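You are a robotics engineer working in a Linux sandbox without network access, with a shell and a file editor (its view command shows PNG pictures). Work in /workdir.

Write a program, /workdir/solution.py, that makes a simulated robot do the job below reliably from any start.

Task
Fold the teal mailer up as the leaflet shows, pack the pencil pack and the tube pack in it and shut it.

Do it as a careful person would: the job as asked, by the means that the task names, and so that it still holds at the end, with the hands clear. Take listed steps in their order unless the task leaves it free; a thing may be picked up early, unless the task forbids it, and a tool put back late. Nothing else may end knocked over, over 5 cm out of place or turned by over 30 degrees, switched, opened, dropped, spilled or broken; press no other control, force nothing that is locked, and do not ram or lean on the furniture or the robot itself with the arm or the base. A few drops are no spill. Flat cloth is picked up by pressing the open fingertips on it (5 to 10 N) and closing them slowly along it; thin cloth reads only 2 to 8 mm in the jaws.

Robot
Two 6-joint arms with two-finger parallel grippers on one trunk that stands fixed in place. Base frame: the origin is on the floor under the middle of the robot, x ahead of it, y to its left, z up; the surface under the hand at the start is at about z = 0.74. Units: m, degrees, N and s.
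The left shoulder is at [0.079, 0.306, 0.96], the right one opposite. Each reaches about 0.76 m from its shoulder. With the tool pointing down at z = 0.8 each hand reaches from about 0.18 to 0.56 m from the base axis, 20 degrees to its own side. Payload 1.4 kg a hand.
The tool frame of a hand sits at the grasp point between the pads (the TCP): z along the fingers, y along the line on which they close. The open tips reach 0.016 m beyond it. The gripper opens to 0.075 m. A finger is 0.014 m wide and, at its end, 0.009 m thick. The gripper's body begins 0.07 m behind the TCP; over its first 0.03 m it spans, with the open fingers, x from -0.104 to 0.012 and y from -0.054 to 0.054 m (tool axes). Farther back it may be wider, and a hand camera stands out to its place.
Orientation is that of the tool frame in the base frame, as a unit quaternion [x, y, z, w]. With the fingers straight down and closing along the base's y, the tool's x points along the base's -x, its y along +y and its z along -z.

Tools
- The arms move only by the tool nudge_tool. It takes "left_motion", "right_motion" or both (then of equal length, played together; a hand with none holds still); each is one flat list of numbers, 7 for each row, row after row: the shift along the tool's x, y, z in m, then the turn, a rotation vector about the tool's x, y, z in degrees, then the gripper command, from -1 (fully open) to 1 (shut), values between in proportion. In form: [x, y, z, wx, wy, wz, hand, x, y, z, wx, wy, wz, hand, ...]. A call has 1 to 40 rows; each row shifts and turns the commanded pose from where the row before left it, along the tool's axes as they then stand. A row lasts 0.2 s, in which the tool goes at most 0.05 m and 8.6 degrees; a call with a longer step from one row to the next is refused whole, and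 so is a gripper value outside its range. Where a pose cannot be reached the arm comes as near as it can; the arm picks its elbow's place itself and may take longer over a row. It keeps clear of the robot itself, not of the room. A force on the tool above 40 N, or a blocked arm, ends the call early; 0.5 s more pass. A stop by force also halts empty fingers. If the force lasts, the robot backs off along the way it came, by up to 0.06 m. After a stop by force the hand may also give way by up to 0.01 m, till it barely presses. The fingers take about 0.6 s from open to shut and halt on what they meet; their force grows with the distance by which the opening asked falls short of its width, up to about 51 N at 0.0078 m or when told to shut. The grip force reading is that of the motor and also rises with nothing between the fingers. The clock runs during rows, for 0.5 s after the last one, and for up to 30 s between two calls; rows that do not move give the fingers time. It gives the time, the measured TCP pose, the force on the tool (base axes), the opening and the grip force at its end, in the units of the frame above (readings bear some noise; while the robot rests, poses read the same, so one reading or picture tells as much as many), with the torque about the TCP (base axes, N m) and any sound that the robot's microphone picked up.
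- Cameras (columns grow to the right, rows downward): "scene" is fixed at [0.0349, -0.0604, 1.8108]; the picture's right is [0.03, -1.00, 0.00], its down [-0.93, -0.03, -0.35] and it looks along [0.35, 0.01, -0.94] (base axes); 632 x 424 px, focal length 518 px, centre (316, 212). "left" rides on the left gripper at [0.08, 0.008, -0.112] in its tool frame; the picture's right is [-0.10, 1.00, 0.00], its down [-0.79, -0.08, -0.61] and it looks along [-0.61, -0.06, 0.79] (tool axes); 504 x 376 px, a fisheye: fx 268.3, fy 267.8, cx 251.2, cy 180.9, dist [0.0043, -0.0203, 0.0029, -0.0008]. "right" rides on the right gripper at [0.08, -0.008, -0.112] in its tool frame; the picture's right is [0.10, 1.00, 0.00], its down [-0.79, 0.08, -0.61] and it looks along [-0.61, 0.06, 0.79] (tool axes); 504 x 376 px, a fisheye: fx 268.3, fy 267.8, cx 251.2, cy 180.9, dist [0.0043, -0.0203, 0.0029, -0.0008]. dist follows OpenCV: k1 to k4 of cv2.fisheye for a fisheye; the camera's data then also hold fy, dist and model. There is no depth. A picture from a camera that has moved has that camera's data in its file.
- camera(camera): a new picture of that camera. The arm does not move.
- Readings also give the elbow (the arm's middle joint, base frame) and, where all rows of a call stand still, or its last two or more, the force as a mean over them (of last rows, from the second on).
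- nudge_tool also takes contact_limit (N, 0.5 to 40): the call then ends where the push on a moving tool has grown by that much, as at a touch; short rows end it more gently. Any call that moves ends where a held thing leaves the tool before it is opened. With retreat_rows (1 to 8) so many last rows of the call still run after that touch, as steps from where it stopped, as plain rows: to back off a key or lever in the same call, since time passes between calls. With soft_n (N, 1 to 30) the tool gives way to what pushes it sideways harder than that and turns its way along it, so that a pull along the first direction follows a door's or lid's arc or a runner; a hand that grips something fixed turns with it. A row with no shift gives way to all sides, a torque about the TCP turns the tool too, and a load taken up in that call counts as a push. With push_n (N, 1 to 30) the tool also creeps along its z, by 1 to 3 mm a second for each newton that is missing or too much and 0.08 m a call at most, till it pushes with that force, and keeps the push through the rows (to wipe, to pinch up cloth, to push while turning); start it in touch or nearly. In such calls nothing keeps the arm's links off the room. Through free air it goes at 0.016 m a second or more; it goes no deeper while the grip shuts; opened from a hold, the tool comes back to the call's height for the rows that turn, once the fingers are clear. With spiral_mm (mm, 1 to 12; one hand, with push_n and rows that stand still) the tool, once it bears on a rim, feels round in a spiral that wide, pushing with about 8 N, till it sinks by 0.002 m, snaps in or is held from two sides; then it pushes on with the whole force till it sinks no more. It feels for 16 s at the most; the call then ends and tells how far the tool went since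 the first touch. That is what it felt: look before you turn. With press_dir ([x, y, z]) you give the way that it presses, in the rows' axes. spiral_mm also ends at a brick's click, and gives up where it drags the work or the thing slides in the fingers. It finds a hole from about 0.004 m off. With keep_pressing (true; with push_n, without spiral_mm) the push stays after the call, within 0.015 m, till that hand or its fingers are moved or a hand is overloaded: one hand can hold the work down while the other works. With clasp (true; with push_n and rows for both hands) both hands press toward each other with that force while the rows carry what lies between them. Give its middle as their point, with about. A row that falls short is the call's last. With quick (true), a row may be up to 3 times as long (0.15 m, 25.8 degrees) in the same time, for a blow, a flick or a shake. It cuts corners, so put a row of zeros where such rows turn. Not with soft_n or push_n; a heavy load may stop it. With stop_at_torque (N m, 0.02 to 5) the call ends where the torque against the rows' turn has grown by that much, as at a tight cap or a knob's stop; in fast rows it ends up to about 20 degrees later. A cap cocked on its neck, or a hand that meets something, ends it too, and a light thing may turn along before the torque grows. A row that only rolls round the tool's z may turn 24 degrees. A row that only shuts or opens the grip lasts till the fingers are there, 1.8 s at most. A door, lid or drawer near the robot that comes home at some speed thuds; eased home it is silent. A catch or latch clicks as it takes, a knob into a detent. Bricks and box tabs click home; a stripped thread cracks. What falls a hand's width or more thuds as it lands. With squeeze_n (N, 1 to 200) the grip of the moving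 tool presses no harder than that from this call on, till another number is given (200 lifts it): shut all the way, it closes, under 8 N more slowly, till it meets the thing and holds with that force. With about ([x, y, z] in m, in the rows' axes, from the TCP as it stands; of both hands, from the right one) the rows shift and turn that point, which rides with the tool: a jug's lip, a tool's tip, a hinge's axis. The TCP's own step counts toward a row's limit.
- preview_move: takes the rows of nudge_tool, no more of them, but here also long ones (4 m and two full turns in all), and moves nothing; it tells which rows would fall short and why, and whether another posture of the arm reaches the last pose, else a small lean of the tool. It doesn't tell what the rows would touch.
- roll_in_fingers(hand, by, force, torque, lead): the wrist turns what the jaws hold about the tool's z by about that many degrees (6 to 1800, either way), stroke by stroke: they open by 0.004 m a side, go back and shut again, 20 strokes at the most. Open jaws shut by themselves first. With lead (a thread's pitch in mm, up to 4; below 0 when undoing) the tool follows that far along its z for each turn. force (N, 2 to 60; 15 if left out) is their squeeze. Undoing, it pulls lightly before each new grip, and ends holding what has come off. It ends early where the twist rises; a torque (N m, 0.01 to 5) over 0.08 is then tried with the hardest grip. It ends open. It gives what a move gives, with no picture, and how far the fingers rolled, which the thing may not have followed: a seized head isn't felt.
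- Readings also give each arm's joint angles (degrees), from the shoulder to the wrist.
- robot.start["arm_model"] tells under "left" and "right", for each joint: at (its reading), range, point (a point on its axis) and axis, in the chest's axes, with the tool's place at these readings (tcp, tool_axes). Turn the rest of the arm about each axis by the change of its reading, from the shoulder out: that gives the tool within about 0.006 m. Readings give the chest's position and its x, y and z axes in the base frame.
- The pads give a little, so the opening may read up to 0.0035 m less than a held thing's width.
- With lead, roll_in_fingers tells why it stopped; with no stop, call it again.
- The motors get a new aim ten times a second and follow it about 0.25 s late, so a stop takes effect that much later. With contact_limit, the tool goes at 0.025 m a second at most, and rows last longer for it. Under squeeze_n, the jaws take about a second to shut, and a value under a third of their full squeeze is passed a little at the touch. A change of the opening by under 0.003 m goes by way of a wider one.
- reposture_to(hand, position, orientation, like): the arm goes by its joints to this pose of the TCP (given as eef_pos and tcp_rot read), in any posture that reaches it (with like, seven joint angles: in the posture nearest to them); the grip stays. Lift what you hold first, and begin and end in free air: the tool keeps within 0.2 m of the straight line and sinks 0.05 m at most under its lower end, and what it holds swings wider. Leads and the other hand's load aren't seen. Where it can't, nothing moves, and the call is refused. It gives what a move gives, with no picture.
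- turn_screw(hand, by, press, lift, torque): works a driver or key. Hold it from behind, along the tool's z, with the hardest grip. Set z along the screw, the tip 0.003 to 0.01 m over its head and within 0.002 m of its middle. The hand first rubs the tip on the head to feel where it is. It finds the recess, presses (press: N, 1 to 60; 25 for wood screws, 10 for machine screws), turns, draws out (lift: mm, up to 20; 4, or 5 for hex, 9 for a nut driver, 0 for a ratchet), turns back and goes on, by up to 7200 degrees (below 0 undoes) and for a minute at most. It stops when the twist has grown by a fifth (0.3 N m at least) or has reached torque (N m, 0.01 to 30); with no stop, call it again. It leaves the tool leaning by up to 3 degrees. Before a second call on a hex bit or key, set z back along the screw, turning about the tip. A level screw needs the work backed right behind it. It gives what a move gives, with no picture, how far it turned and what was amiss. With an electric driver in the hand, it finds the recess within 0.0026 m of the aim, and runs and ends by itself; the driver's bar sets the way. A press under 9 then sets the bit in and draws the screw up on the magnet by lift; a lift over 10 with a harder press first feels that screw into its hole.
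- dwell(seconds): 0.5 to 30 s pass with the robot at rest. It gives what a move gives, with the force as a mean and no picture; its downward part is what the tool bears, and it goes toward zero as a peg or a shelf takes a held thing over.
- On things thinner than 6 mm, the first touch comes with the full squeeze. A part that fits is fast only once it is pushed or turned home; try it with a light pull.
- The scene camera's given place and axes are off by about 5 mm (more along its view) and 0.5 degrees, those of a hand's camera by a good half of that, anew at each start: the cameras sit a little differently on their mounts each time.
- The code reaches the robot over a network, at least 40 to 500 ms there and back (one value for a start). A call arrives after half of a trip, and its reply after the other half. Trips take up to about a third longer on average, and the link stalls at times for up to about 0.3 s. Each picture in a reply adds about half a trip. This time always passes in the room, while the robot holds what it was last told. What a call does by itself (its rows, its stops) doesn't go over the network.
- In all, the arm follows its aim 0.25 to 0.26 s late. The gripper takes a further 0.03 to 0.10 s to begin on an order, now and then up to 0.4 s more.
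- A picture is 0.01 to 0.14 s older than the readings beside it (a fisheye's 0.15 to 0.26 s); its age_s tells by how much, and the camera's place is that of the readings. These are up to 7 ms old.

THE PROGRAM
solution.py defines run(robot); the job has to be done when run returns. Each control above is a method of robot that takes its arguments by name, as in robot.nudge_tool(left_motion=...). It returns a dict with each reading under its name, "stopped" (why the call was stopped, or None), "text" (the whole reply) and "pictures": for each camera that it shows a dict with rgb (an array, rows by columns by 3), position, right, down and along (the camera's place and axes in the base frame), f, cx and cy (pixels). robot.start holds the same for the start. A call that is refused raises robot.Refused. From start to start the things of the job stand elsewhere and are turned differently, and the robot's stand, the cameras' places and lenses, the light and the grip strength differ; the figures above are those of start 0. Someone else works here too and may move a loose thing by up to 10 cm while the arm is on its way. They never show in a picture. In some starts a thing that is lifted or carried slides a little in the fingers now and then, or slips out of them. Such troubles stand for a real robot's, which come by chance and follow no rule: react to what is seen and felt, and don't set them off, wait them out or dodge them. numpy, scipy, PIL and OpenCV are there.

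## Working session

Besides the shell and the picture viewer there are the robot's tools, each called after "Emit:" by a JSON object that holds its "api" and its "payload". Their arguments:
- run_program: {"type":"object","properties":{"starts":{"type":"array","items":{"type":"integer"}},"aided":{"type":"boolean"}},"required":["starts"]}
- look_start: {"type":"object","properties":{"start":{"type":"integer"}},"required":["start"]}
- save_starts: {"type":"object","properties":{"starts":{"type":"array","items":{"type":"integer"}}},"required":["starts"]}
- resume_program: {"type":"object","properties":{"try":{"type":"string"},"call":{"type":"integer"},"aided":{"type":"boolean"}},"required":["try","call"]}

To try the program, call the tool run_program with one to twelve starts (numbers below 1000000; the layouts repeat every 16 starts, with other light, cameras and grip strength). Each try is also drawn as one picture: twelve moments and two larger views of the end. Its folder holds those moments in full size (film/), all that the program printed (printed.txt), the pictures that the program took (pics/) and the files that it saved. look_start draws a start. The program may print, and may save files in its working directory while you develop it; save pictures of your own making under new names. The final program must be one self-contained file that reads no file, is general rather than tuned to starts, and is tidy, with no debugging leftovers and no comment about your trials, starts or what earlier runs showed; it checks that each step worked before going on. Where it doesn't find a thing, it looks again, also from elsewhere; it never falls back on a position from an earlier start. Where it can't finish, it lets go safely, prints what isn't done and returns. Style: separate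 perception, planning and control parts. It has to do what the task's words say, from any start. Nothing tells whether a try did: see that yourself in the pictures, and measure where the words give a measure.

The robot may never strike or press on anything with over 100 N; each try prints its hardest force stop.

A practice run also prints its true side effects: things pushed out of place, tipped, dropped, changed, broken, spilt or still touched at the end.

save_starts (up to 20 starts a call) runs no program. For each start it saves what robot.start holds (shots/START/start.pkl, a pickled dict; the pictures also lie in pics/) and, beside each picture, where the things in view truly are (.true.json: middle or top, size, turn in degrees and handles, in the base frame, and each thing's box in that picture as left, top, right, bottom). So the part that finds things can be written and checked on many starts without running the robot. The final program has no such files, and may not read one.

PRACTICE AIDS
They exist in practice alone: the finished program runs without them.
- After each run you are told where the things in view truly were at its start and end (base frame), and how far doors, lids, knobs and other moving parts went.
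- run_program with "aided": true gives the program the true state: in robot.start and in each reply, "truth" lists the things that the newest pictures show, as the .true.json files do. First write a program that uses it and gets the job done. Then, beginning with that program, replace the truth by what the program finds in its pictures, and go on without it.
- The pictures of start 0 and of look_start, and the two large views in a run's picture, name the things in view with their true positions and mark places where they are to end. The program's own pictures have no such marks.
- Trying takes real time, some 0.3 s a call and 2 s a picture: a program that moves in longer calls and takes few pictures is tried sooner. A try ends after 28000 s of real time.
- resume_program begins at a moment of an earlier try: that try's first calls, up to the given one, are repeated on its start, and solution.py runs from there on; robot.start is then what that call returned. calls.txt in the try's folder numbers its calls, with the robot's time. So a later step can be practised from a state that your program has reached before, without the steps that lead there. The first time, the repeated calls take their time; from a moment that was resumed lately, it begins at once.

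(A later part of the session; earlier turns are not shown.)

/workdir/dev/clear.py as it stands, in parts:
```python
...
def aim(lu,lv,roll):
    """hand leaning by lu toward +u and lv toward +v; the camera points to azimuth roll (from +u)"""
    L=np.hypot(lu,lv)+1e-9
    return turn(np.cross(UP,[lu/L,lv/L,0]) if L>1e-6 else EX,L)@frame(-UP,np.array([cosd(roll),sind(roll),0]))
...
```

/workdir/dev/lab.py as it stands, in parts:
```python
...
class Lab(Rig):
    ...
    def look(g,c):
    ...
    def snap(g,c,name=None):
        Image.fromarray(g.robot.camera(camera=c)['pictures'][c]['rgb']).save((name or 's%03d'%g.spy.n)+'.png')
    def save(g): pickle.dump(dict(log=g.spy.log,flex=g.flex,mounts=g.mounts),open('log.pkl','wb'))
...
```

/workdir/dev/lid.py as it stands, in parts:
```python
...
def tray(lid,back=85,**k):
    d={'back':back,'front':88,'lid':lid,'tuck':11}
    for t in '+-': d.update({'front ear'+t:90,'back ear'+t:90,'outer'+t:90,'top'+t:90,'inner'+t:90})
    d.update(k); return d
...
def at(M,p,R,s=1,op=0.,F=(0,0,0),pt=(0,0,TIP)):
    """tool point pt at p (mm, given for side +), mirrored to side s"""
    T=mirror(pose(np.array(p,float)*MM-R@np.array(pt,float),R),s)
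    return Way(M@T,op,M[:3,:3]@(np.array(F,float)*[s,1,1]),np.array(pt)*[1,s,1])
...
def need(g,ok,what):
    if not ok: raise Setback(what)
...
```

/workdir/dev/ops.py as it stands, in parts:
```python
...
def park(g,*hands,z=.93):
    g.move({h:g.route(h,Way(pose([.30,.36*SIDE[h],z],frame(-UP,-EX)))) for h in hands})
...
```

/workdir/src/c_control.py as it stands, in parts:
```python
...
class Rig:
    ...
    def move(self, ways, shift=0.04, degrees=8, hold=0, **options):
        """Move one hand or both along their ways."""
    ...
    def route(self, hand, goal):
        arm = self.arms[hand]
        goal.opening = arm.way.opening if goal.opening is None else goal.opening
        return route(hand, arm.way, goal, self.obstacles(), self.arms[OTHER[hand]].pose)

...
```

```bash
cd /workdir; for r in 044 046 047 050 058 060 062 063 064 067 068; do echo "=== $r"; cat runs/${r}_start11/solution.py; done; cat dev/viz.py; cat dev/mont.py
```

```text
=== 044
import sys; sys.path.insert(0,'/workdir/dev')
from ops2 import *
def job(g):
    s=Section('front','right',-1,.06,-15)
    s.M,s.t,s.r=table_pose(.42,-.096,-115),57,.04
    M1=table_pose(.36,-.10,-175)
    bend(g,s,90); bend(g,s,90,M1,up=.002,N=0); bend(g,s,128); bend(g,s,74); unclamp(g,s); g.mark('a')
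    s=Section('front','right',-1,-.03,0); regrip(g,s,g.spy.ang['front'],depth=.015)
    bend(g,s,154); bend(g,s,88)
    M2=table_pose(.38,-.03,-180)
    bend(g,s,88,M2,up=.002,N=0); unclamp(g,s); park(g,'right'); g.look('scene'); g.mark('front')
    s=best_pinch(g.M,'tuck',('right',)); pinch2(g,s,amax=48); g.mark('tuck')
def run(robot): lab(robot,job,'/workdir/runs/040_start11/clamped.st')
=== 046
import sys; sys.path.insert(0,'/workdir/dev')
from ops2 import *
def paths(s,M):
    pull=[chain(s,M,t,t,max(57,t),.033,T=4) for t in (5,15,30,45,60,70,80)]+[chain(s,M,t,t,max(48,t),.033,T=2) for t in (65,52,42)]
    deep=[chain(s,M,42,44,46,.033,op=.04),chain(s,M,42,44,44,-.024,op=.04)]
    fold=[chain(s,M,t,44+(t-42)*.2,44+(t-42)*.2,-.024,N=max(0,(t-100)/12)) for t in range(50,156,15)]
    back=[chain(s,M,t,44+(t-88)*.33,44+(t-88)*.33,-.024) for t in (140,125,110,98,88)]
    return pull,deep,fold,back
def plan(M):
    def sc(sg,a,b):
        s=Section('back','right',sg,a,b); t=Section('tuck','right',sg,a,b)
        return min(wease('right',w) for w in sum(paths(s,M),[])+[t.way(M,.07,.006,38,.026,beta=b),t.way(M,.07,.07,38,.026,beta=b),chain(s,M,88,44,44,.07)])
    ss=max((sc(sg,a,b),sg,a,b) for sg in (1,-1) for a in (0,) for b in (-10,0,10))
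    print(ss); return Section('back','right',*ss[1:]),Section('tuck','right',*ss[1:])
def job(g):
    M=g.M; s,t=plan(M)
    H=lambda N,up,p=[.02,-.020,.003]: hold_way(M,p,-EY,EX,28,N,up,0)
    g.move({'left':g.arms['left'].swing(H(0,.10))+[H(0,.04)]}); g.look('left'); M=g.M
    g.move({'left':H(1,.002)},shift=.008); g.move({'left':H(20,0)}); g.st('hold','l')
    clamp(g,t,g.spy.ang['tuck']); g.mark('held'); M=g.M
    pull,deep,fold,back=paths(s,M)
    g.move({'right':pull[:4]}); g.st('45','r'); g.move({'right':pull[4:7]}); g.st('80','r'); g.move({'right':pull[7:]}); g.st('42','r')
    g.move({'right':deep[0]},hold=2); g.st('open','r'); g.move({'right':deep[1]},shift=.015); g.st('in','r'); g.move({'right':chain(s,M,42,44,44,-.024)},hold=3); g.st('deep','r'); g.snap('right'); g.mark('deep')
    for k in (0,2,4,6): g.move({'right':fold[k:k+2]},shift=.015); g.st('fold','r')
    g.snap('scene')
    g.move({'right':back},shift=.015); g.st('back','r')
    g.move({'right':chain(s,M,88,44,44,-.024,op=.05)},hold=2); g.st('open','r'); g.move({'right':chain(s,M,88,44,44,.07,op=.05)},shift=.02); g.st('out','r')
    g.move({'left':[H(0,0),H(0,.03),H(0,.1)]},shift=.02); g.st('up'); park(g,'left','right'); g.look('scene'); g.mark('walls')
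def run(robot): lab(robot,job,'/workdir/runs/044_start11/tuck.st')
if __name__=='__main__': plan(table_pose(.381,-.034,-180))
=== 047
import sys; sys.path.insert(0,'/workdir/dev')
from ops2 import *
def paths(s,M):
    pull=[chain(s,M,t,t,max(57,t),.033,T=4) for t in (5,15,30,45,60,70,80)]+[chain(s,M,t,t,max(48,t),.033,T=2) for t in (65,52,42)]
    deep=[chain(s,M,42,44,46,.033,op=.04),chain(s,M,42,44,44,-.024,op=.04)]
    fold=[chain(s,M,t,44+(t-42)*.2,44+(t-42)*.2,-.024,N=max(0,(t-100)/12)) for t in range(50,156,15)]
    back=[chain(s,M,t,44+(t-88)*.33,44+(t-88)*.33,-.024) for t in (140,125,110,98,88)]
    return pull,deep,fold,back
def plan(M):
    def sc(sg,a,b):
        s=Section('back','right',sg,a,b); t=Section('tuck','right',sg,a,b)
        return min(wease('right',w) for w in sum(paths(s,M),[])+[t.way(M,.07,.006,38,.026,beta=b),t.way(M,.07,.07,38,.026,beta=b),chain(s,M,88,44,44,.07)])
    ss=max((sc(sg,a,b),sg,a,b) for sg in (1,-1) for a in (0,) for b in (-10,0,10))
    print(ss); return Section('back','right',*ss[1:]),Section('tuck','right',*ss[1:])
def job(g):
    M=g.M; s,t=plan(M); H=lambda N,up,p=[.02,-.020,.003]: hold_way(M,p,-EY,EX,28,N,up,0)
    P=lambda th,F,op=0.,d=-.024: chain(s,M,th,44+(th-42)*.22,44+(th-42)*.22,d,op,T=-F)
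    g.move({'right':[P(t,0) for t in (55,70,85,100)]+[P(115,2),P(130,4),P(142,5)]},shift=.015); g.st('fold','r')
    for th,F in ((150,8),(158,12),(165,16),(170,22),(172,28)):
        g.move({'right':P(th,F)},hold=2); g.st('push %d'%F,'r')
    g.snap('scene')
    g.move({'right':[P(160,10),P(145,4),P(130,0),P(115,0),P(100,0),P(92,0)]},shift=.015); g.st('back','r')
    g.move({'right':P(92,0,.07)},hold=2); g.st('open','r'); g.move({'right':P(92,0,.07,.07)},shift=.02); g.st('out','r')
    g.move({'left':[H(0,0),H(0,.03),H(0,.1)]},shift=.02); g.st('up'); park(g,'left','right'); g.look('scene'); g.mark('walls')
def run(robot): lab(robot,job,'/workdir/runs/046_start11/deep.st')
=== 050
import sys; sys.path.insert(0,'/workdir/dev')
from clear import *
MC=table_pose(.40,0,-90)
def hold(M,op,N=0,low=3.5,up=0): return Way(shifted(M@front_hold(58,25,-1,low),UP*up),op,-UP*N)
def job(g):
    s=Section('front','right',-1,-.03,0); regrip(g,s,g.spy.ang['front'],depth=.022)
    bend(g,s,90,MC,up=.001,N=0); g.move({'right':s.held(MC,90,s.r,op=.035)},hold=1); M=g.M
    g.move({'right':[hold(M,.035,0,20),hold(M,.035,0,7)]},shift=.012); g.st('astride','r')
    g.move({'right':hold(M,0,0,6)},hold=3); g.move({'right':hold(M,0,10)}); g.st('hold','r'); g.mark('canon')
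    for wall in ('back','front'): ear_stroke(g,'left',wall,-1)
    g.snap('scene'); g.mark('ears')
def run(robot): lab(robot,job,'/workdir/runs/047_start11/walls.st')
=== 058
import sys; sys.path.insert(0,'/workdir/dev')
from clear import *
def job(g):
    s=-1; h,o='left','right'; only=('ear-','outer-','top-','inner-','back')
    for wall in ('front','back'): ear_stroke3(g,h,wall,s,('ear-','back','lid'))
    g.mark('folded'); restand(g,h,s,only); g.mark('ears')
    roll_side(g,h,s,only); g.mark('side')
def run(robot): lab(robot,job,'/workdir/runs/050_start11/canon.st')
=== 060
import sys; sys.path.insert(0,'/workdir/dev')
from clear import *
def job(g):
    s=1; h,o='right','left'; only=('ear+','outer+','top+','inner+','back','front'); M=g.M
    seat(g,o,-1,('outer-','top-','inner-','back'))
    T=g.arms[h].pose; g.move({h:[Way(T,0),Way(T,.03)]},hold=2); g.move({h:Way(shifted(T,-T[:3,2]*.08))},shift=.02); g.st('swapped','lr',('top-','back')); g.mark('swapped')
    for wall in ('front','back'): ear_stroke3(g,h,wall,s,('ear+','back','top-'))
    g.mark('ears')
    roll_side(g,h,s,('outer+','top','inner+','back')); g.mark('side')
    seat(g,h,1,('outer+','top','inner+','back'))
    g.move({k:[Way(g.arms[k].pose,0),Way(g.arms[k].pose,.028)] for k in HANDS},hold=2,squeeze_n=200); g.st('open','lr'); g.mark('open')
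    g.move({k:Way(shifted(g.arms[k].pose,UP*.08)) for k in HANDS},shift=.015); park(g,'left','right'); g.snap('scene'); g.st('free',''); g.mark('tray')
def run(robot): lab(robot,job,'/workdir/runs/058_start11/side.st')
=== 062
import sys; sys.path.insert(0,'/workdir/dev')
from lid import *
def job(g):
    t=pickle.load(open('/workdir/runs/060_start11/log.pkl','rb'))['log'][-1]['things']
    for k,v in t.items(): g.spy.things.setdefault(k,v)
    g.robot.dwell(seconds=.5)
    s=1; h,o='right','left'; M=g.M
    seat(g,o,-1,('top-','inner-','back'))
    T=g.arms[h].pose; g.move({h:[Way(T,0),Way(T,.03)]},hold=2); g.move({h:Way(shifted(T,-T[:3,2]*.08))},shift=.02)
    for wall in ('front','back'): ear_stroke3(g,h,wall,s,('ear+','back','top-'))
    g.mark('ears')
    roll_side(g,h,s,('outer+','top','inner+')); g.mark('side'); need(g,g.spy.ang['top+']>72,'top')
    g.move({k:[Way(g.arms[k].pose,0),Way(g.arms[k].pose,.028)] for k in HANDS},hold=2,squeeze_n=200); g.st('open','lr')
    g.move({k:Way(shifted(g.arms[k].pose,UP*.08)) for k in HANDS},shift=.015); park(g,'left','right'); g.mark('tray')
    packs_and_wings(g)
def run(robot): lab(robot,job,'/workdir/runs/058_start11/side.st')
=== 063
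import sys; sys.path.insert(0,'/workdir/dev')
from lid import *
def job(g):
    only=('lid','wing','tuck'); g.st('start',''); need(g,not g.spy.tilt and abs(g.M[1,3])<.03,'replay')
    hold_front(g,'left',-1); raise_lid(g,'right',1,only); g.mark('raised')
    let_go(g,'left')
    roll_wing(g,'left',-1,only); g.mark('wing1')
    let_go(g,'right',.024,.11); g.st('unclamped','lr',only)
    roll_wing(g,'right',1,only); leave_wing(g,'right',1,only); g.mark('wing2'); g.snap('scene')
def run(robot): lab(robot,job,'/workdir/runs/062_start11/packed.st')
=== 064
import sys; sys.path.insert(0,'/workdir/dev')
from lid import *
def job(g):
    only=('lid','wing','tuck'); g.st('start',''); need(g,not g.spy.tilt and abs(g.M[1,3])<.03,'replay')
    let_go(g,'left')
    roll_wing(g,'left',-1,only); g.mark('wing1')
    let_go(g,'right',.024,.11); g.st('unclamped','lr',only)
    roll_wing(g,'right',1,only); leave_wing(g,'right',1,only); g.mark('wing2'); g.snap('scene')
def run(robot): lab(robot,job,'/workdir/runs/063_start11/raised.st')
=== 067
import sys; sys.path.insert(0,'/workdir/dev')
from lid import *
def job(g):
    only=('lid','wing','tuck'); g.st('start',''); need(g,not g.spy.tilt and abs(g.M[1,3])<.04,'replay')
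    let_go(g,'left')
    roll_wing(g,'left',-1,only,*LH,CL,62); g.mark('wing1')
    let_go(g,'right',.024,.11); g.st('unclamped','lr',only)
    roll_wing(g,'right',1,only); leave_wing(g,'right',1,only); g.mark('wing2')
    close_lid(g,'right',1,only)
    park(g,'left','right'); g.robot.dwell(seconds=5); g.snap('scene'); g.st('end','')
def run(robot): lab(robot,job,'/workdir/runs/066_start11/raised.st')
=== 068
import sys; sys.path.insert(0,'/workdir/dev')
from lid import *
def job(g):
    t=pickle.load(open('/workdir/runs/060_start11/log.pkl','rb'))['log'][-1]['things']
    for k,v in t.items(): g.spy.things.setdefault(k,v)
    only=('lid','wing','tuck'); g.st('start',''); need(g,not g.spy.tilt and abs(g.M[1,3])<.04,'replay')
    put(g,'left','pencil pack',.003); park(g,'left'); put(g,'right','tube pack',.020); park(g,'right'); g.mark('packed')
    for n in ('pencil pack','tube pack'): print(n,f0(apply(inverse(g.M),g.spy.things[n]['centre'])*1e3))
    hold_front(g,'left',-1); carry(g,'left',table_pose(.395,.025,-100)); raise_lid(g,'right',1,only); g.mark('raised')
    let_go(g,'left')
    roll_wing(g,'left',-1,only,*LH,CL,62); g.mark('wing1')
    let_go(g,'right',.024,.11); g.st('unclamped','lr',only)
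    roll_wing(g,'right',1,only); leave_wing(g,'right',1,only); g.mark('wing2')
    close_lid(g,'right',1,only)
    park(g,'left','right'); g.robot.dwell(seconds=5); g.snap('scene'); g.st('end','')
def run(robot): lab(robot,job,'/workdir/runs/062_start11/tray.st')
import sys; sys.path.insert(0,'/workdir/src')
from b_perception import *
from PIL import Image
np.set_printoptions(precision=4,suppress=True,linewidth=200)
def overlay(s,x,o=None,match=None,scale=2,text=''):
    if o is None: o,_=s.outline(x); match=np.ones(len(o.pixels))
    im=s.picture.rgb.copy(); edge=cv2.Canny(s.clear.astype(np.uint8)*255,50,100)>0; im[edge]=(90,90,255)
    im=cv2.resize(im,None,fx=scale,fy=scale,interpolation=cv2.INTER_CUBIC)
    for p,m,c in zip(o.pixels,match,o.crease):
        cv2.circle(im,tuple(int(round(a)) for a in (p+.5)*scale-.5),1,((255,255,0) if not c else (255,255,255)) if m>.4 else (255,0,0),-1)
    cv2.putText(im,text,(4,14),0,.5,(255,255,0)); return im
def sheet(ims,cols,out):
    h=max(i.shape[0] for i in ims); w=max(i.shape[1] for i in ims); S=np.zeros((h*((len(ims)+cols-1)//cols),w*cols,3),np.uint8)
    for k,i in enumerate(ims): S[k//cols*h:k//cols*h+i.shape[0],k%cols*w:k%cols*w+i.shape[1]]=i
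    Image.fromarray(S).save(out)
def read_q(r,h): return np.radians(np.array(r[h+'_joint angles'])[[0,1,3,4,5,6]])
def read_T(r,h): return pose(r[h+'_eef_pos'],Rotation.from_quat(r[h+'_tcp_rot']).as_matrix())
def arms_of(r): return {h:(KINEMATICS[h].solve(read_T(r,h)),r[h+'_gripper_width']) for h in HANDS}
NAMES={'front wall':'front','back wall':'back','lid':'lid','tuck flap':'tuck'}
for a,t in (('right','+'),('left','-')):
    NAMES.update({f'{a} front ear':'front ear'+t,f'{a} back ear':'back ear'+t,f'{a} lid wing':'wing'+t,f'{a} outer wall':'outer'+t,f'{a} wall top':'top'+t,f'{a} inner wall':'inner'+t})
import sys
from PIL import Image, ImageDraw
def mont(files,out,cols=3,scale=1.0,crop=None):
    ims=[Image.open(f).convert('RGB') for f in files]
    if crop: ims=[i.crop(crop) for i in ims]
    ims=[i.resize((int(i.width*scale),int(i.height*scale)),Image.LANCZOS) for i in ims]
    w=max(i.width for i in ims); h=max(i.height for i in ims)
    W=Image.new('RGB',(w*min(cols,len(ims)),h*((len(ims)+cols-1)//cols)))
    for k,(i,f) in enumerate(zip(ims,files)):
        ImageDraw.Draw(i).text((3,3),f.split('/')[-1][:-4],fill=(255,255,0)); W.paste(i,((k%cols)*w,(k//cols)*h))
    W.save(out)
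if __name__=='__main__':
    mont(sys.argv[4:],sys.argv[1],int(sys.argv[2]),float(sys.argv[3]))
```

View /workdir/start0/pics/000_scene.png

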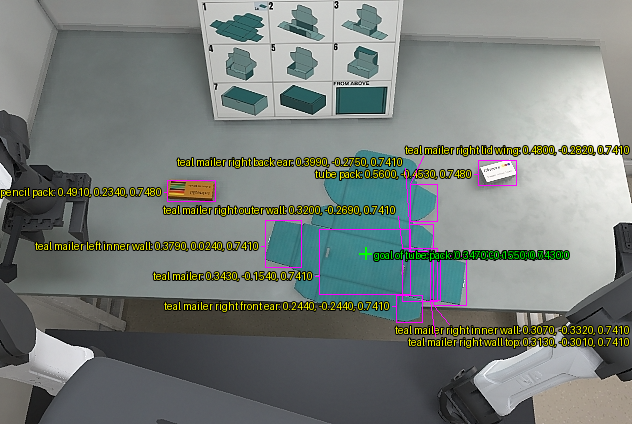

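```bash
cd /workdir; ls shots/0 shots/0/pics; cat shots/0/pics/*scene.true.json | head -c 1500; echo; python - <<'E'
import pickle,numpy as np
from PIL import Image,ImageDraw
W=Image.new('RGB',(474*4,318*4))
for k in range(16):
    s=pickle.load(open(f'shots/{k}/start.pkl','rb')); im=Image.fromarray(np.asarray(s['pictures']['scene']['rgb'])).resize((474,318),Image.LANCZOS); ImageDraw.Draw(im).text((3,3),str(k),fill=(255,0,0)); W.paste(im,(k%4*474,k//4*318))
W.save('tmp/all16.png')
print(s.keys())
E
ls runs/068_start11; cat runs/068_start11/printed.txt | tail -70
```

```text
shots/0:
pics
start.pkl

shots/0/pics:
000_left.json
000_left.png
000_left.true.json
000_right.json
000_right.png
000_right.true.json
000_scene.json
000_scene.png
000_scene.true.json
{"time_s": 0.0, "things": [{"name": "teal mailer", "centre": [0.343, -0.154, 0.741], "size": [0.176, 0.103, 0.003], "yaw": -101.0, "tilt": 0, "foot_top_z": [0.74, 0.743], "box": [319, 229, 410, 294]}, {"name": "pencil pack", "centre": [0.491, 0.234, 0.748], "size": [0.1, 0.04, 0.017], "yaw": 89.0, "tilt": 0, "foot_top_z": [0.74, 0.757], "box": [167, 180, 215, 201]}, {"name": "teal mailer inside", "top": [0.347, -0.155, 0.743], "size": [0.132, 0.076], "yaw": -101.0}, {"name": "tube pack", "centre": [0.56, -0.453, 0.748], "size": [0.072, 0.038, 0.017], "yaw": -72.0, "tilt": 0, "foot_top_z": [0.74, 0.757], "box": [478, 160, 516, 185]}, {"name": "teal mailer right inner wall", "centre": [0.307, -0.332, 0.741], "handles": [[0.303, -0.352, 0.741]], "moves": "turns", "axis": [-0.98, 0.2, 0.0], "pivot": [0.313, -0.304, 0.741], "now": -0.0, "shut_open": [90.0, 0.0], "box": [433, 256, 466, 305]}, {"name": "teal mailer right wall top", "centre": [0.313, -0.301, 0.741], "moves": "turns", "axis": [-0.98, 0.2, 0.0], "pivot": [0.314, -0.298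, 0.741], "now": -0.0, "shut_open": [90.0, 0.0], "box": [430, 255, 440, 300]}, {"name": "teal mailer right outer wall", "centre": [0.32, -0.269, 0.741], "moves": "turns", "axis": [-0.98, 0.2, 0.0], "pivot": [0.326, -0.241, 0.741], "now": -0.0, "shut_open": [90.0, 0.0], "box": [402, 248, 437, 301]}, {"name": "teal mailer right front ear", "centre": [0.244, -0.244, 0.741], "handles": [[0.245, -0.261, 0.741]], "moves": "turns", "axis": [-0.98, 0.2, 0.0], "pi
dict_keys(['stopped', 'text', 'time', 'left_eef_pos', 'left_tcp_rot', 'left_force', 'left_ft_torque', 'left_gripper_width', 'left_gripper_force', 'left_joint angles', 'left_elbow', 'right_eef_pos', 'right_tcp_rot', 'right_force', 'right_ft_torque', 'right_gripper_width', 'right_gripper_force', 'right_joint angles', 'right_elbow', 'chest position', 'chest axes', 'pictures', 'arm_model'])
calls.txt
film
film.png
in.st
log.pkl
out.st
packed.st
pics
pressed.st
printed.txt
raised.st
s189.png
s195.png
s199.png
solution.py
swept.st
wing1.st
wing2.st
140 start t304 [406 5 -92] back=83* back ear+=89 back ear-=89 front=87* front ear+=89 front ear-=89 inner+=106 inner-=104 lid=-46* outer+=90 outer-=90 top+=74 top-=75 tuck=11*
put pencil pack margin 14 b -10
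143 gripped t312 [406 5 -92]  |L[-268 146 7] e[1 -0 -2] F[0 2 3] w38 g23
146 set t322 [406 5 -92]  |L[-1 -4 10] e[-1 -6 -1] F[-2 -1 8] w38 g23
put tube pack margin 20 b -25
152 gripped t337 [406 5 -92]  |R[365 225 6] e[-1 0 -4] F[1 -2 1] w37 g23
155 set t346 [406 5 -92]  |R[0 -3 26] e[0 -5 -3] F[1 -1 9] w37 g23
MARK packed 158
pencil pack [-13 -3 11]
tube pack [3 0 28]
161 hold t363 [405 4 -93]  |L[-38 -54 19] e[0 -3 -3] F[-1 -2 10] w2 g51
163 carried t366 [394 25 -100]  |L[-39 -52 20] e[-1 -2 -2] F[2 1 7] w2 g51
165 astride t372 [394 25 -100] lid=-46 tuck=11 wing+=1 wing-=0* |R[39 122 97] e[-3 2 -0] F[0 -1 -0] w75 g0
166 raised t375 [394 25 -100]tilt1 lid=-10 tuck=12 wing+=2 wing-=0* |R[50 61 114] e[-0 6 -0] F[-1 3 0] w40 g0
168 clamped t377 [393 25 -100] lid=-2 tuck=2 wing+=0 wing-=0* |R[53 52 110] e[3 -2 -5] F[1 -1 6] w2 g51
MARK raised 168
171 behind t391 [393 25 -100] lid=-2 tuck=2 wing+=0 wing-=0 |L[-112 71 115] e[1 -1 -0] F[1 -3 1] w0 g39
172 w65 t393 [390 25 -98] lid=-2 tuck=1 wing+=1 wing-=46 |L[-100 50 112] e[-3 -1 -3] F[-3 3 -1] w40 g0
173 w125 t395 [392 25 -99] lid=-2 tuck=2 wing+=-0 wing-=118 |L[-61 44 112] e[-0 -1 -3] F[-3 0 -2] w42 g0 |R[53 50 110] e[2 -4 -5] F[1 -0 7] w2 g51
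174 flat t397 [392 26 -99] lid=-2 tuck=2 wing+=0 wing-=172 |L[-60 48 113] e[-2 -4 -7] F[1 -2 0] w3 g51
MARK wing1 175
176 unclamped t401 [392 26 -99] lid=-2 tuck=11 wing+=0 wing-=172 |L[-60 49 112] e[-2 -4 -8] F[0 -1 1] w3 g51 |R[129 52 186] e[-1 0 -2] F[-1 0 -1] w24 g0
177 behind t404 [393 25 -99] lid=-2 tuck=11 wing+=0 wing-=172 |R[111 72 110] e[-3 -0 -2] F[1 1 1] w0 g36
178 w65 t406 [389 28 -101] lid=-2 tuck=11 wing+=53 wing-=172 |R[103 59 110] e[3 8 -2] F[3 3 0] w39 g0
179 w125 t408 [392 29 -99] lid=-3 tuck=11 wing+=138 wing-=172 |L[-60 48 111] e[-4 -5 -8] F[-1 -1 0] w3 g51 |R[62 52 113] e[-4 9 0] F[3 -2 -0] w43 g0
180 flat t410 [396 30 -99] lid=-0 tuck=3 wing+=172 wing-=172 |R[58 46 115] e[2 -1 3] F[5 -2 3] w4 g51
182 left t414 [397 29 -98] lid=-1 tuck=11 wing+=96 wing-=172 |R[141 42 151] e[-1 0 -1] F[-1 -2 -1] w39 g0
MARK wing2 182
183 behind t420 [397 29 -98] lid=-2 tuck=11 wing+=96 wing-=172 |R[-3 70 193] e[-3 -2 0] F[-2 2 -1] w0 g40
184 swept t424 [397 28 -98] lid=-1 tuck=100 wing+=96 wing-=172 |L[-59 46 111] e[-5 -3 -8] F[-1 -1 2] w4 g50 |R[-0 25 163] e[1 12 12] F[2 0 6] w0 g40
MARK swept 184
185 steer 30 t426 [400 32 -94] lid=29 tuck=106 wing+=96 wing-=172 |L[-58 21 105] e[-3 -0 -6] F[-1 4 -1] w4 g51 |R[2 -17 140] e[0 12 16] F[2 -4 8] w0 g39
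186 steer 55 t428 [406 36 -93] lid=57 tuck=116 wing+=96 wing-=172 |L[-58 3 85] e[-6 5 -8] F[-2 6 2] w3 g51 |R[1 -43 102] e[-3 12 14] F[4 -7 7] w0 g39
187 steer 64 t429 [408 37 -93] lid=66 tuck=115 wing+=96 wing-=172 |L[-58 -2 77] e[-7 7 -7] F[-1 5 1] w3 g51 |R[0 -48 86] e[-4 11 12] F[2 -7 6] w0 g39
188 steer 71 t430 [408 37 -92] lid=69 tuck=116 wing+=96 wing-=172 |L[-58 -4 73] e[-6 6 -4] F[-3 5 6] w3 g51 |R[-3 -49 76] e[-6 13 13] F[1 -5 6] w0 g39
MARK in 188
190 released t433 [401 33 -94]tilt2 lid=68 tuck=98 wing+=96 wing-=172 |L[-61 -2 76] e[-5 3 -2] F[-1 2 3] w3 g51 |R[-1 -67 118] e[-1 0 -2] F[-1 -0 -1] w0 g39
191 on top t435 [401 34 -94]tilt1 lid=69 tuck=98 wing+=96 wing-=172 |L[-60 -2 75] e[-5 3 -3] F[0 1 1] w3 g51 |R[1 -37 101] e[-2 -1 8] F[3 -1 10] w0 g40
192 out t438 [401 40 -91] lid=72 tuck=97 wing+=96 wing-=103 |L[-118 -27 93] e[-1 -1 -1] F[0 -0 -1] w12 g0 |R[3 -35 95] e[-4 0 2] F[1 0 4] w0 g39
MARK out 192
193 pressed t440 [399 36 -91] lid=91 tuck=88 wing+=96 wing-=103 |R[3 -41 62] e[1 -3 -3] F[2 -1 13] w0 g40
194 pressed t441 [399 36 -91] front=82 front ear+=90 front ear-=90 lid=92 tuck=88 wing+=96 wing-=103 |R[4 -41 61] e[1 -4 -1] F[2 -2 15] w0 g39
MARK pressed 194
196 off t445 [399 36 -91] front=82 front ear+=90 front ear-=90 lid=92 tuck=88 wing+=96 wing-=103
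199 end t455 [399 36 -91] back=91* back ear+=90* back ear-=90 front=82 front ear+=90 front ear-=90 inner+=105 inner-=105 lid=92 outer+=90 outer-=90 top+=74 top-=74 tuck=88 wing+=96* wing-=103
```

View /workdir/tmp/all16.png

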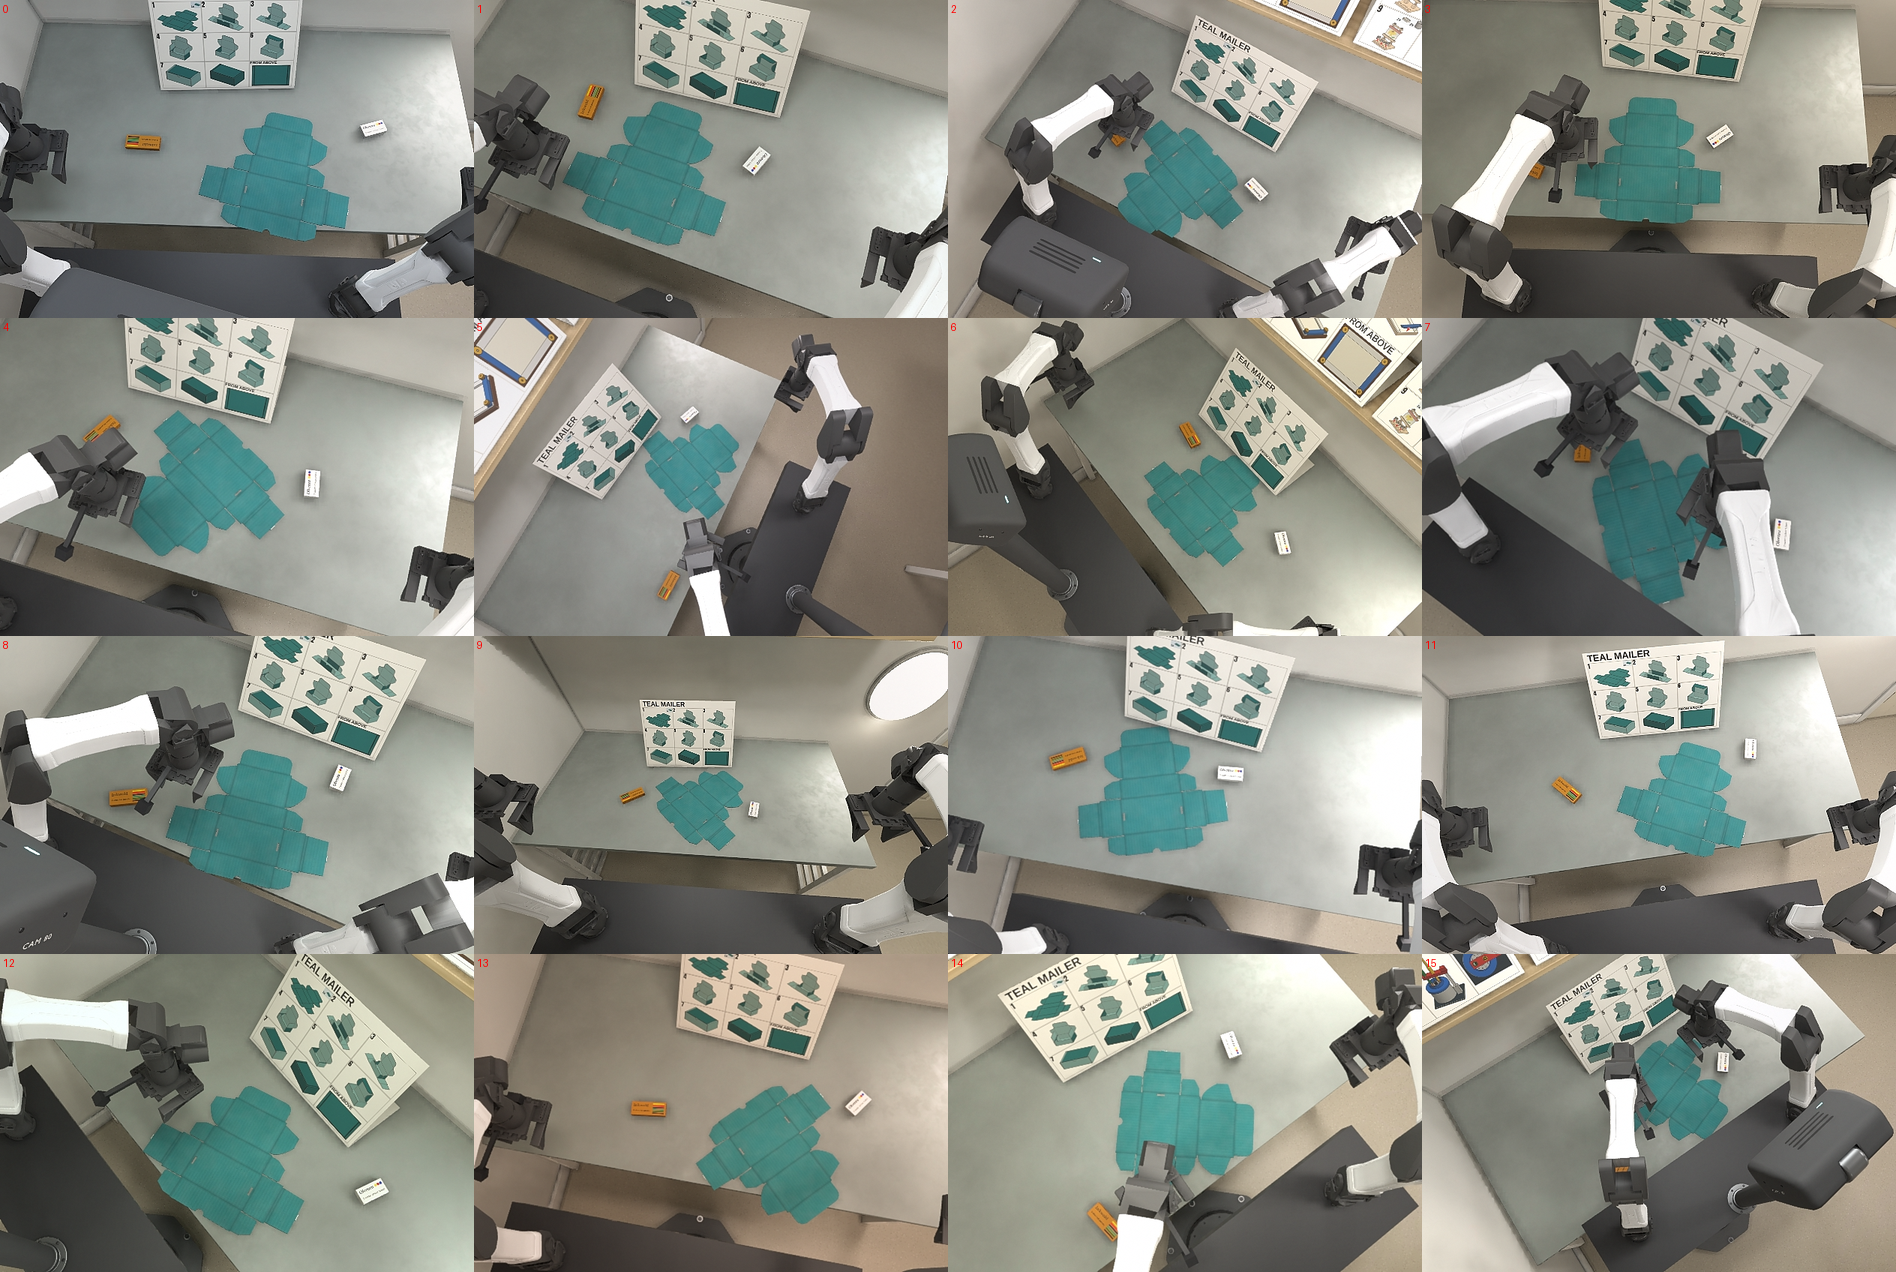

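```bash
cd /workdir; python - <<'E'
import pickle,numpy as np
from PIL import Image
a=Image.fromarray(np.asarray(pickle.load(open('shots/1/start.pkl','rb'))['pictures']['scene']['rgb'])).crop((200,0,460,165)).resize((1040,660),Image.LANCZOS)
b=Image.open('runs/068_start11/film.png'); print(b.size)
a.save('tmp/leaf.png')
E
ls runs/068_start11/film; ls tmp | head -80; grep -v '^ ' runs/044_start11/printed.txt | cut -c1-200; cat runs/040_start11/solution.py
```

```text
(1280, 1000)
00_229s.png
01_241s.png
02_272s.png
03_289s.png
04_307s.png
05_325s.png
06_362s.png
07_389s.png
08_411s.png
09_430s.png
10_455s.png
11_455s.png
a.png
all0.png
all1.png
all16.png
b.png
blank.png
body.pkl
body.py
body2.py
body3.py
calib.pkl
calib2.pkl
dp.py
dp2.py
dp3.py
f.py
leaf.png
lid1.py
lid2.py
m.png
m2.png
o.py
ortho.npy
packs.py
r.py
t.py
t1.py
t_steer.py
17 bend 90 lean 2 t33 [429 -94 -114] front=86 |R[-54 -52 44] e[2 6 2] F[3 -2 3] w2 g51
18 bend 90 lean 1 t37 [364 -105 -173] front=88 |R[-57 -49 45] e[1 6 1] F[-2 1 1] w2 g51
19 bend 128 lean -38 t40 [362 -97 -175] front=127 |R[-56 -22 34] e[1 2 1] F[-1 -0 4] w2 g51
20 bend 74 lean 16 t43 [362 -97 -175] front=74 |R[-56 -61 43] e[2 -2 3] F[2 2 2] w2 g51
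21 opened t44 [362 -97 -175] front=65 |R[-56 -61 41] e[2 -2 1] F[1 1 1] w30 g0
22 off t46 [362 -97 -175] front=65 |R[-57 -74 87] e[1 -0 -1] F[0 0 -1] w30 g0
MARK a 22
25 clamped t52 [363 -103 -174] front=86 |R[30 -54 48] e[0 6 3] F[-0 -0 0] w2 g51
26 bend 154 lean -66 t57 [364 -92 -175]tilt4 back=4 front=142 front ear+=-10 front ear-=-10 outer+=-2 |R[32 -11 32] e[-1 -3 12] F[1 2 7] w3 g51
27 bend 88 lean 1 t61 [363 -92 -175] front=89 front ear+=-2 front ear-=-2 outer+=-2 |R[32 -52 47] e[1 -4 3] F[1 0 3] w2 g50
28 bend 88 lean 2 t62 [381 -33 -180] front=87 front ear+=-2 front ear-=-2 outer+=-2 |R[34 -54 48] e[3 2 1] F[4 2 1] w2 g50
29 opened t64 [381 -33 -180] front=78 front ear+=-2 front ear-=-2 outer+=-2 |R[32 -57 42] e[1 -1 -2] F[-0 1 0] w30 g0
30 off t65 [381 -33 -180] front=78 front ear+=-2 front ear-=-2 outer+=-2 |R[32 -59 94] e[1 -1 -0] F[2 2 -1] w30 g0
MARK front 32
pinch tuck right [1. 0. 0.] [0.035 0.209 0.   ] margin 39
36 touch t77 [381 -33 -180] front=78 front ear+=-2* front ear-=-2* outer+=-2 |R[38 184 3] e[3 1 -0] F[0 -0 3] w74 g0
37 press lean 0.8 t79 [381 -33 -180] front=78 front ear+=-2* front ear-=-2* outer+=-2 |R[39 187 -1] e[4 3 -3] F[0 -2 30] w74 g0
38 squeeze lean 0.9 t81 [380 -34 -180] front=78 front ear+=-2* front ear-=-2* outer+=-2 |R[38 188 -2] e[4 2 -1] F[1 -3 31] w70 g11
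39 lift lean -46.8 t84 [380 -34 -180] front=78 front ear+=-2* front ear-=-2* outer+=-2 tuck=69 |R[38 180 -7] e[4 -9 -5] F[3 -1 27] w55 g8
41 open t89 [381 -34 -180] front=78 front ear+=-2* front ear-=-2* outer+=-2 tuck=32 |R[36 184 81] e[1 -1 1] F[-2 -1 -1] w75 g0
MARK tuck 41
import sys; sys.path.insert(0,'/workdir/dev')
from ops2 import *
def job(g):
    M=g.M; M1=table_pose(.40,-.15,-150); t0=g.spy.ang['front']
    s=best_clamp('front',[(M,35),(M,90)]+[(between(M,M1,k/6),90) for k in range(7)]+[(M1,t) for t in (35,120,155)],('right',),betas=(-15,0,15))
    clamp(g,s,t0); g.snap('right'); g.mark('clamped')
    bend(g,s,90); bend(g,s,90,M1,up=.002,N=0); bend(g,s,48)
    def test(): 
        g.move({s.h:s.held(s.M,s.t,s.r,op=.03)},hold=3); g.st('   free',s.h[0]); g.move({s.h:s.held(s.M,s.t,s.r)},hold=3)
    test()
    bend(g,s,90,hold=25); bend(g,s,48); test()
    bend(g,s,125); bend(g,s,66); test()
    bend(g,s,155); g.snap('scene'); bend(g,s,85); test()
    bend(g,s,60); bend(g,s,80); test()
    bend(g,s,35); bend(g,s,60); test()
    bend(g,s,100); bend(g,s,65); test()
    bend(g,s,155); bend(g,s,85); unclamp(g,s); g.look('scene')
def run(robot): lab(robot,job,'/workdir/runs/037_start11/pinched.st')
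```

View /workdir/tmp/leaf.png

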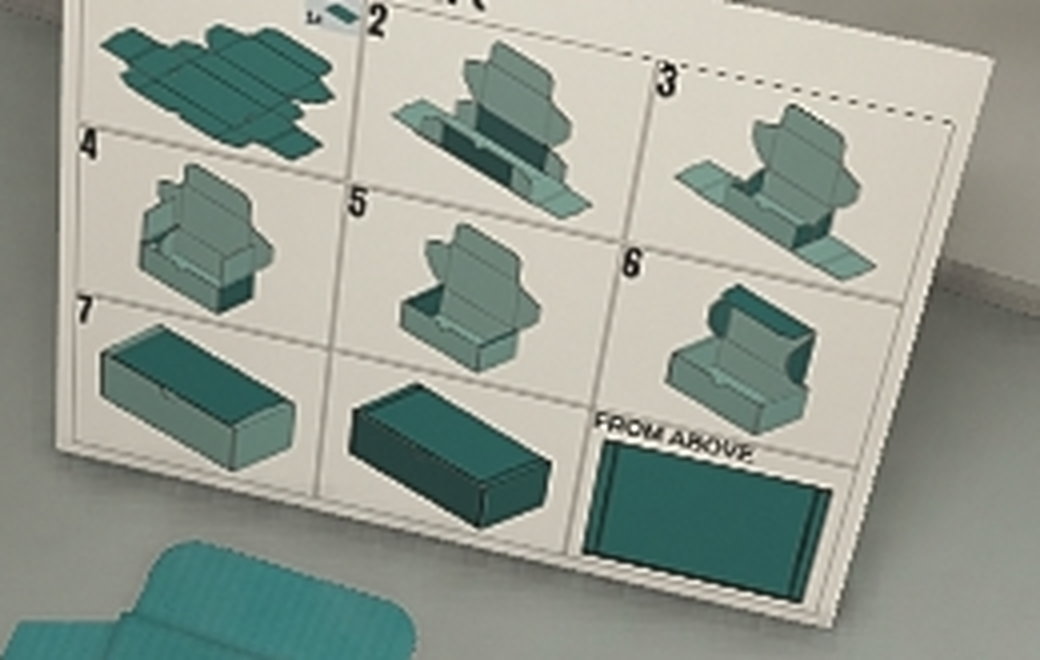

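View /workdir/runs/068_start11/film.png

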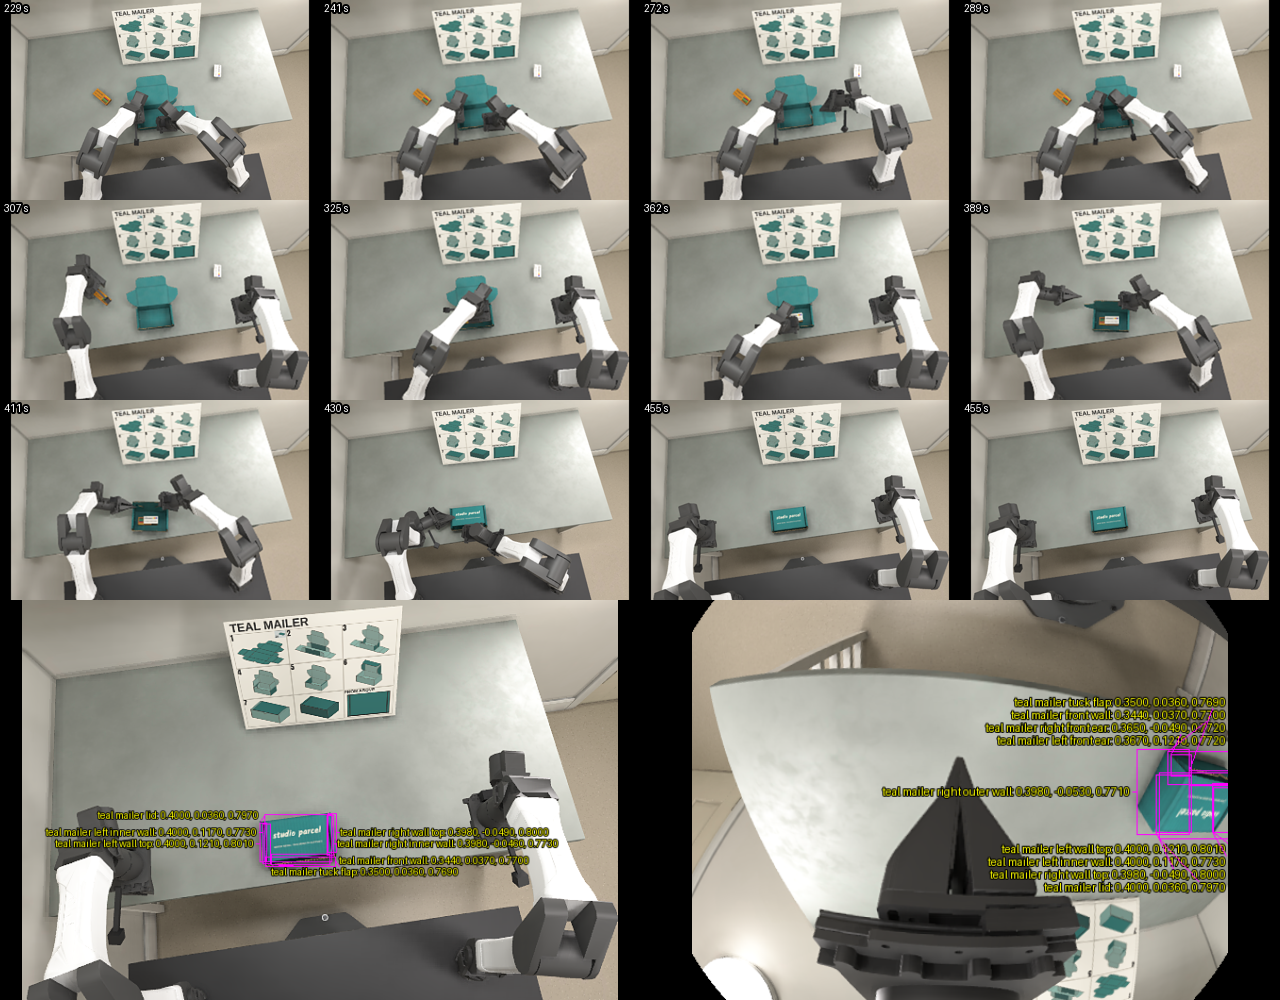

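```bash
cd /workdir; cat runs/037_start11/solution.py; cat > solution.py <<'E'
import sys; sys.path.insert(0,'/workdir/dev')
from lid import *
def job(g):
    only=('top','inner','back','front','outer'); g.st('start',''); need(g,not g.spy.tilt and abs(g.M[1,3])<.04,'replay')
    for h,s in (('left',-1),('right',1)):
        M=g.M; R=aim(15,-12,0)
        g.move({h:g.route(h,at(M,(81,0,110),R,s))}); g.look(h); M=g.M
        g.move({h:at(M,(81,0,66),R,s)},shift=.015)
        for F in (5,10,15,20,26):
            g.move({h:at(M,(81,0,62),R,s,F=(0,0,-F))}); g.st('press %d'%F,h[0],only)
        g.move({h:[at(M,(81,0,64),R,s),at(M,(81,0,110),R,s)]},shift=.015); g.st('off',h[0],only)
        park(g,h)
    g.snap('scene'); g.st('end','')
def run(robot): lab(robot,job,'/workdir/runs/062_start11/tray.st')
E
```

```text
import sys; sys.path.insert(0,'/workdir/dev')
from ops2 import *
def job(g):
    g.look('scene'); M=g.M
    s=best_pinch(M,'front',('right',)); pinch2(g,s,amax=38,steps_=2); g.mark('pinched')
    M=g.M; M1=table_pose(.40,-.05,-135); t0=g.spy.ang['front']
    if t0<12: return
    s=best_clamp('front',[(M,35),(M,90)]+[(between(M,M1,k/6),90) for k in range(7)]+[(M1,t) for t in (35,120,155)],('right',),betas=(-20,0,20))
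    clamp(g,s,t0); g.snap('right'); g.mark('clamped')
    bend(g,s,90); bend(g,s,90,M1,up=.002,N=0); bend(g,s,48)
    def test(): 
        g.move({s.h:s.held(s.M,s.t,s.r,op=.03)},hold=3); g.st('   free',s.h[0]); g.move({s.h:s.held(s.M,s.t,s.r)},hold=3)
    test()
    bend(g,s,90,hold=25); bend(g,s,48); test()
    bend(g,s,125); bend(g,s,66); test()
    bend(g,s,155); g.snap('scene'); bend(g,s,85); test()
    bend(g,s,60); bend(g,s,80); test()
    bend(g,s,35); bend(g,s,60); test()
    bend(g,s,100); bend(g,s,65); test()
    bend(g,s,155); bend(g,s,85); unclamp(g,s); g.look('scene')
def run(robot): lab(robot,job)
```

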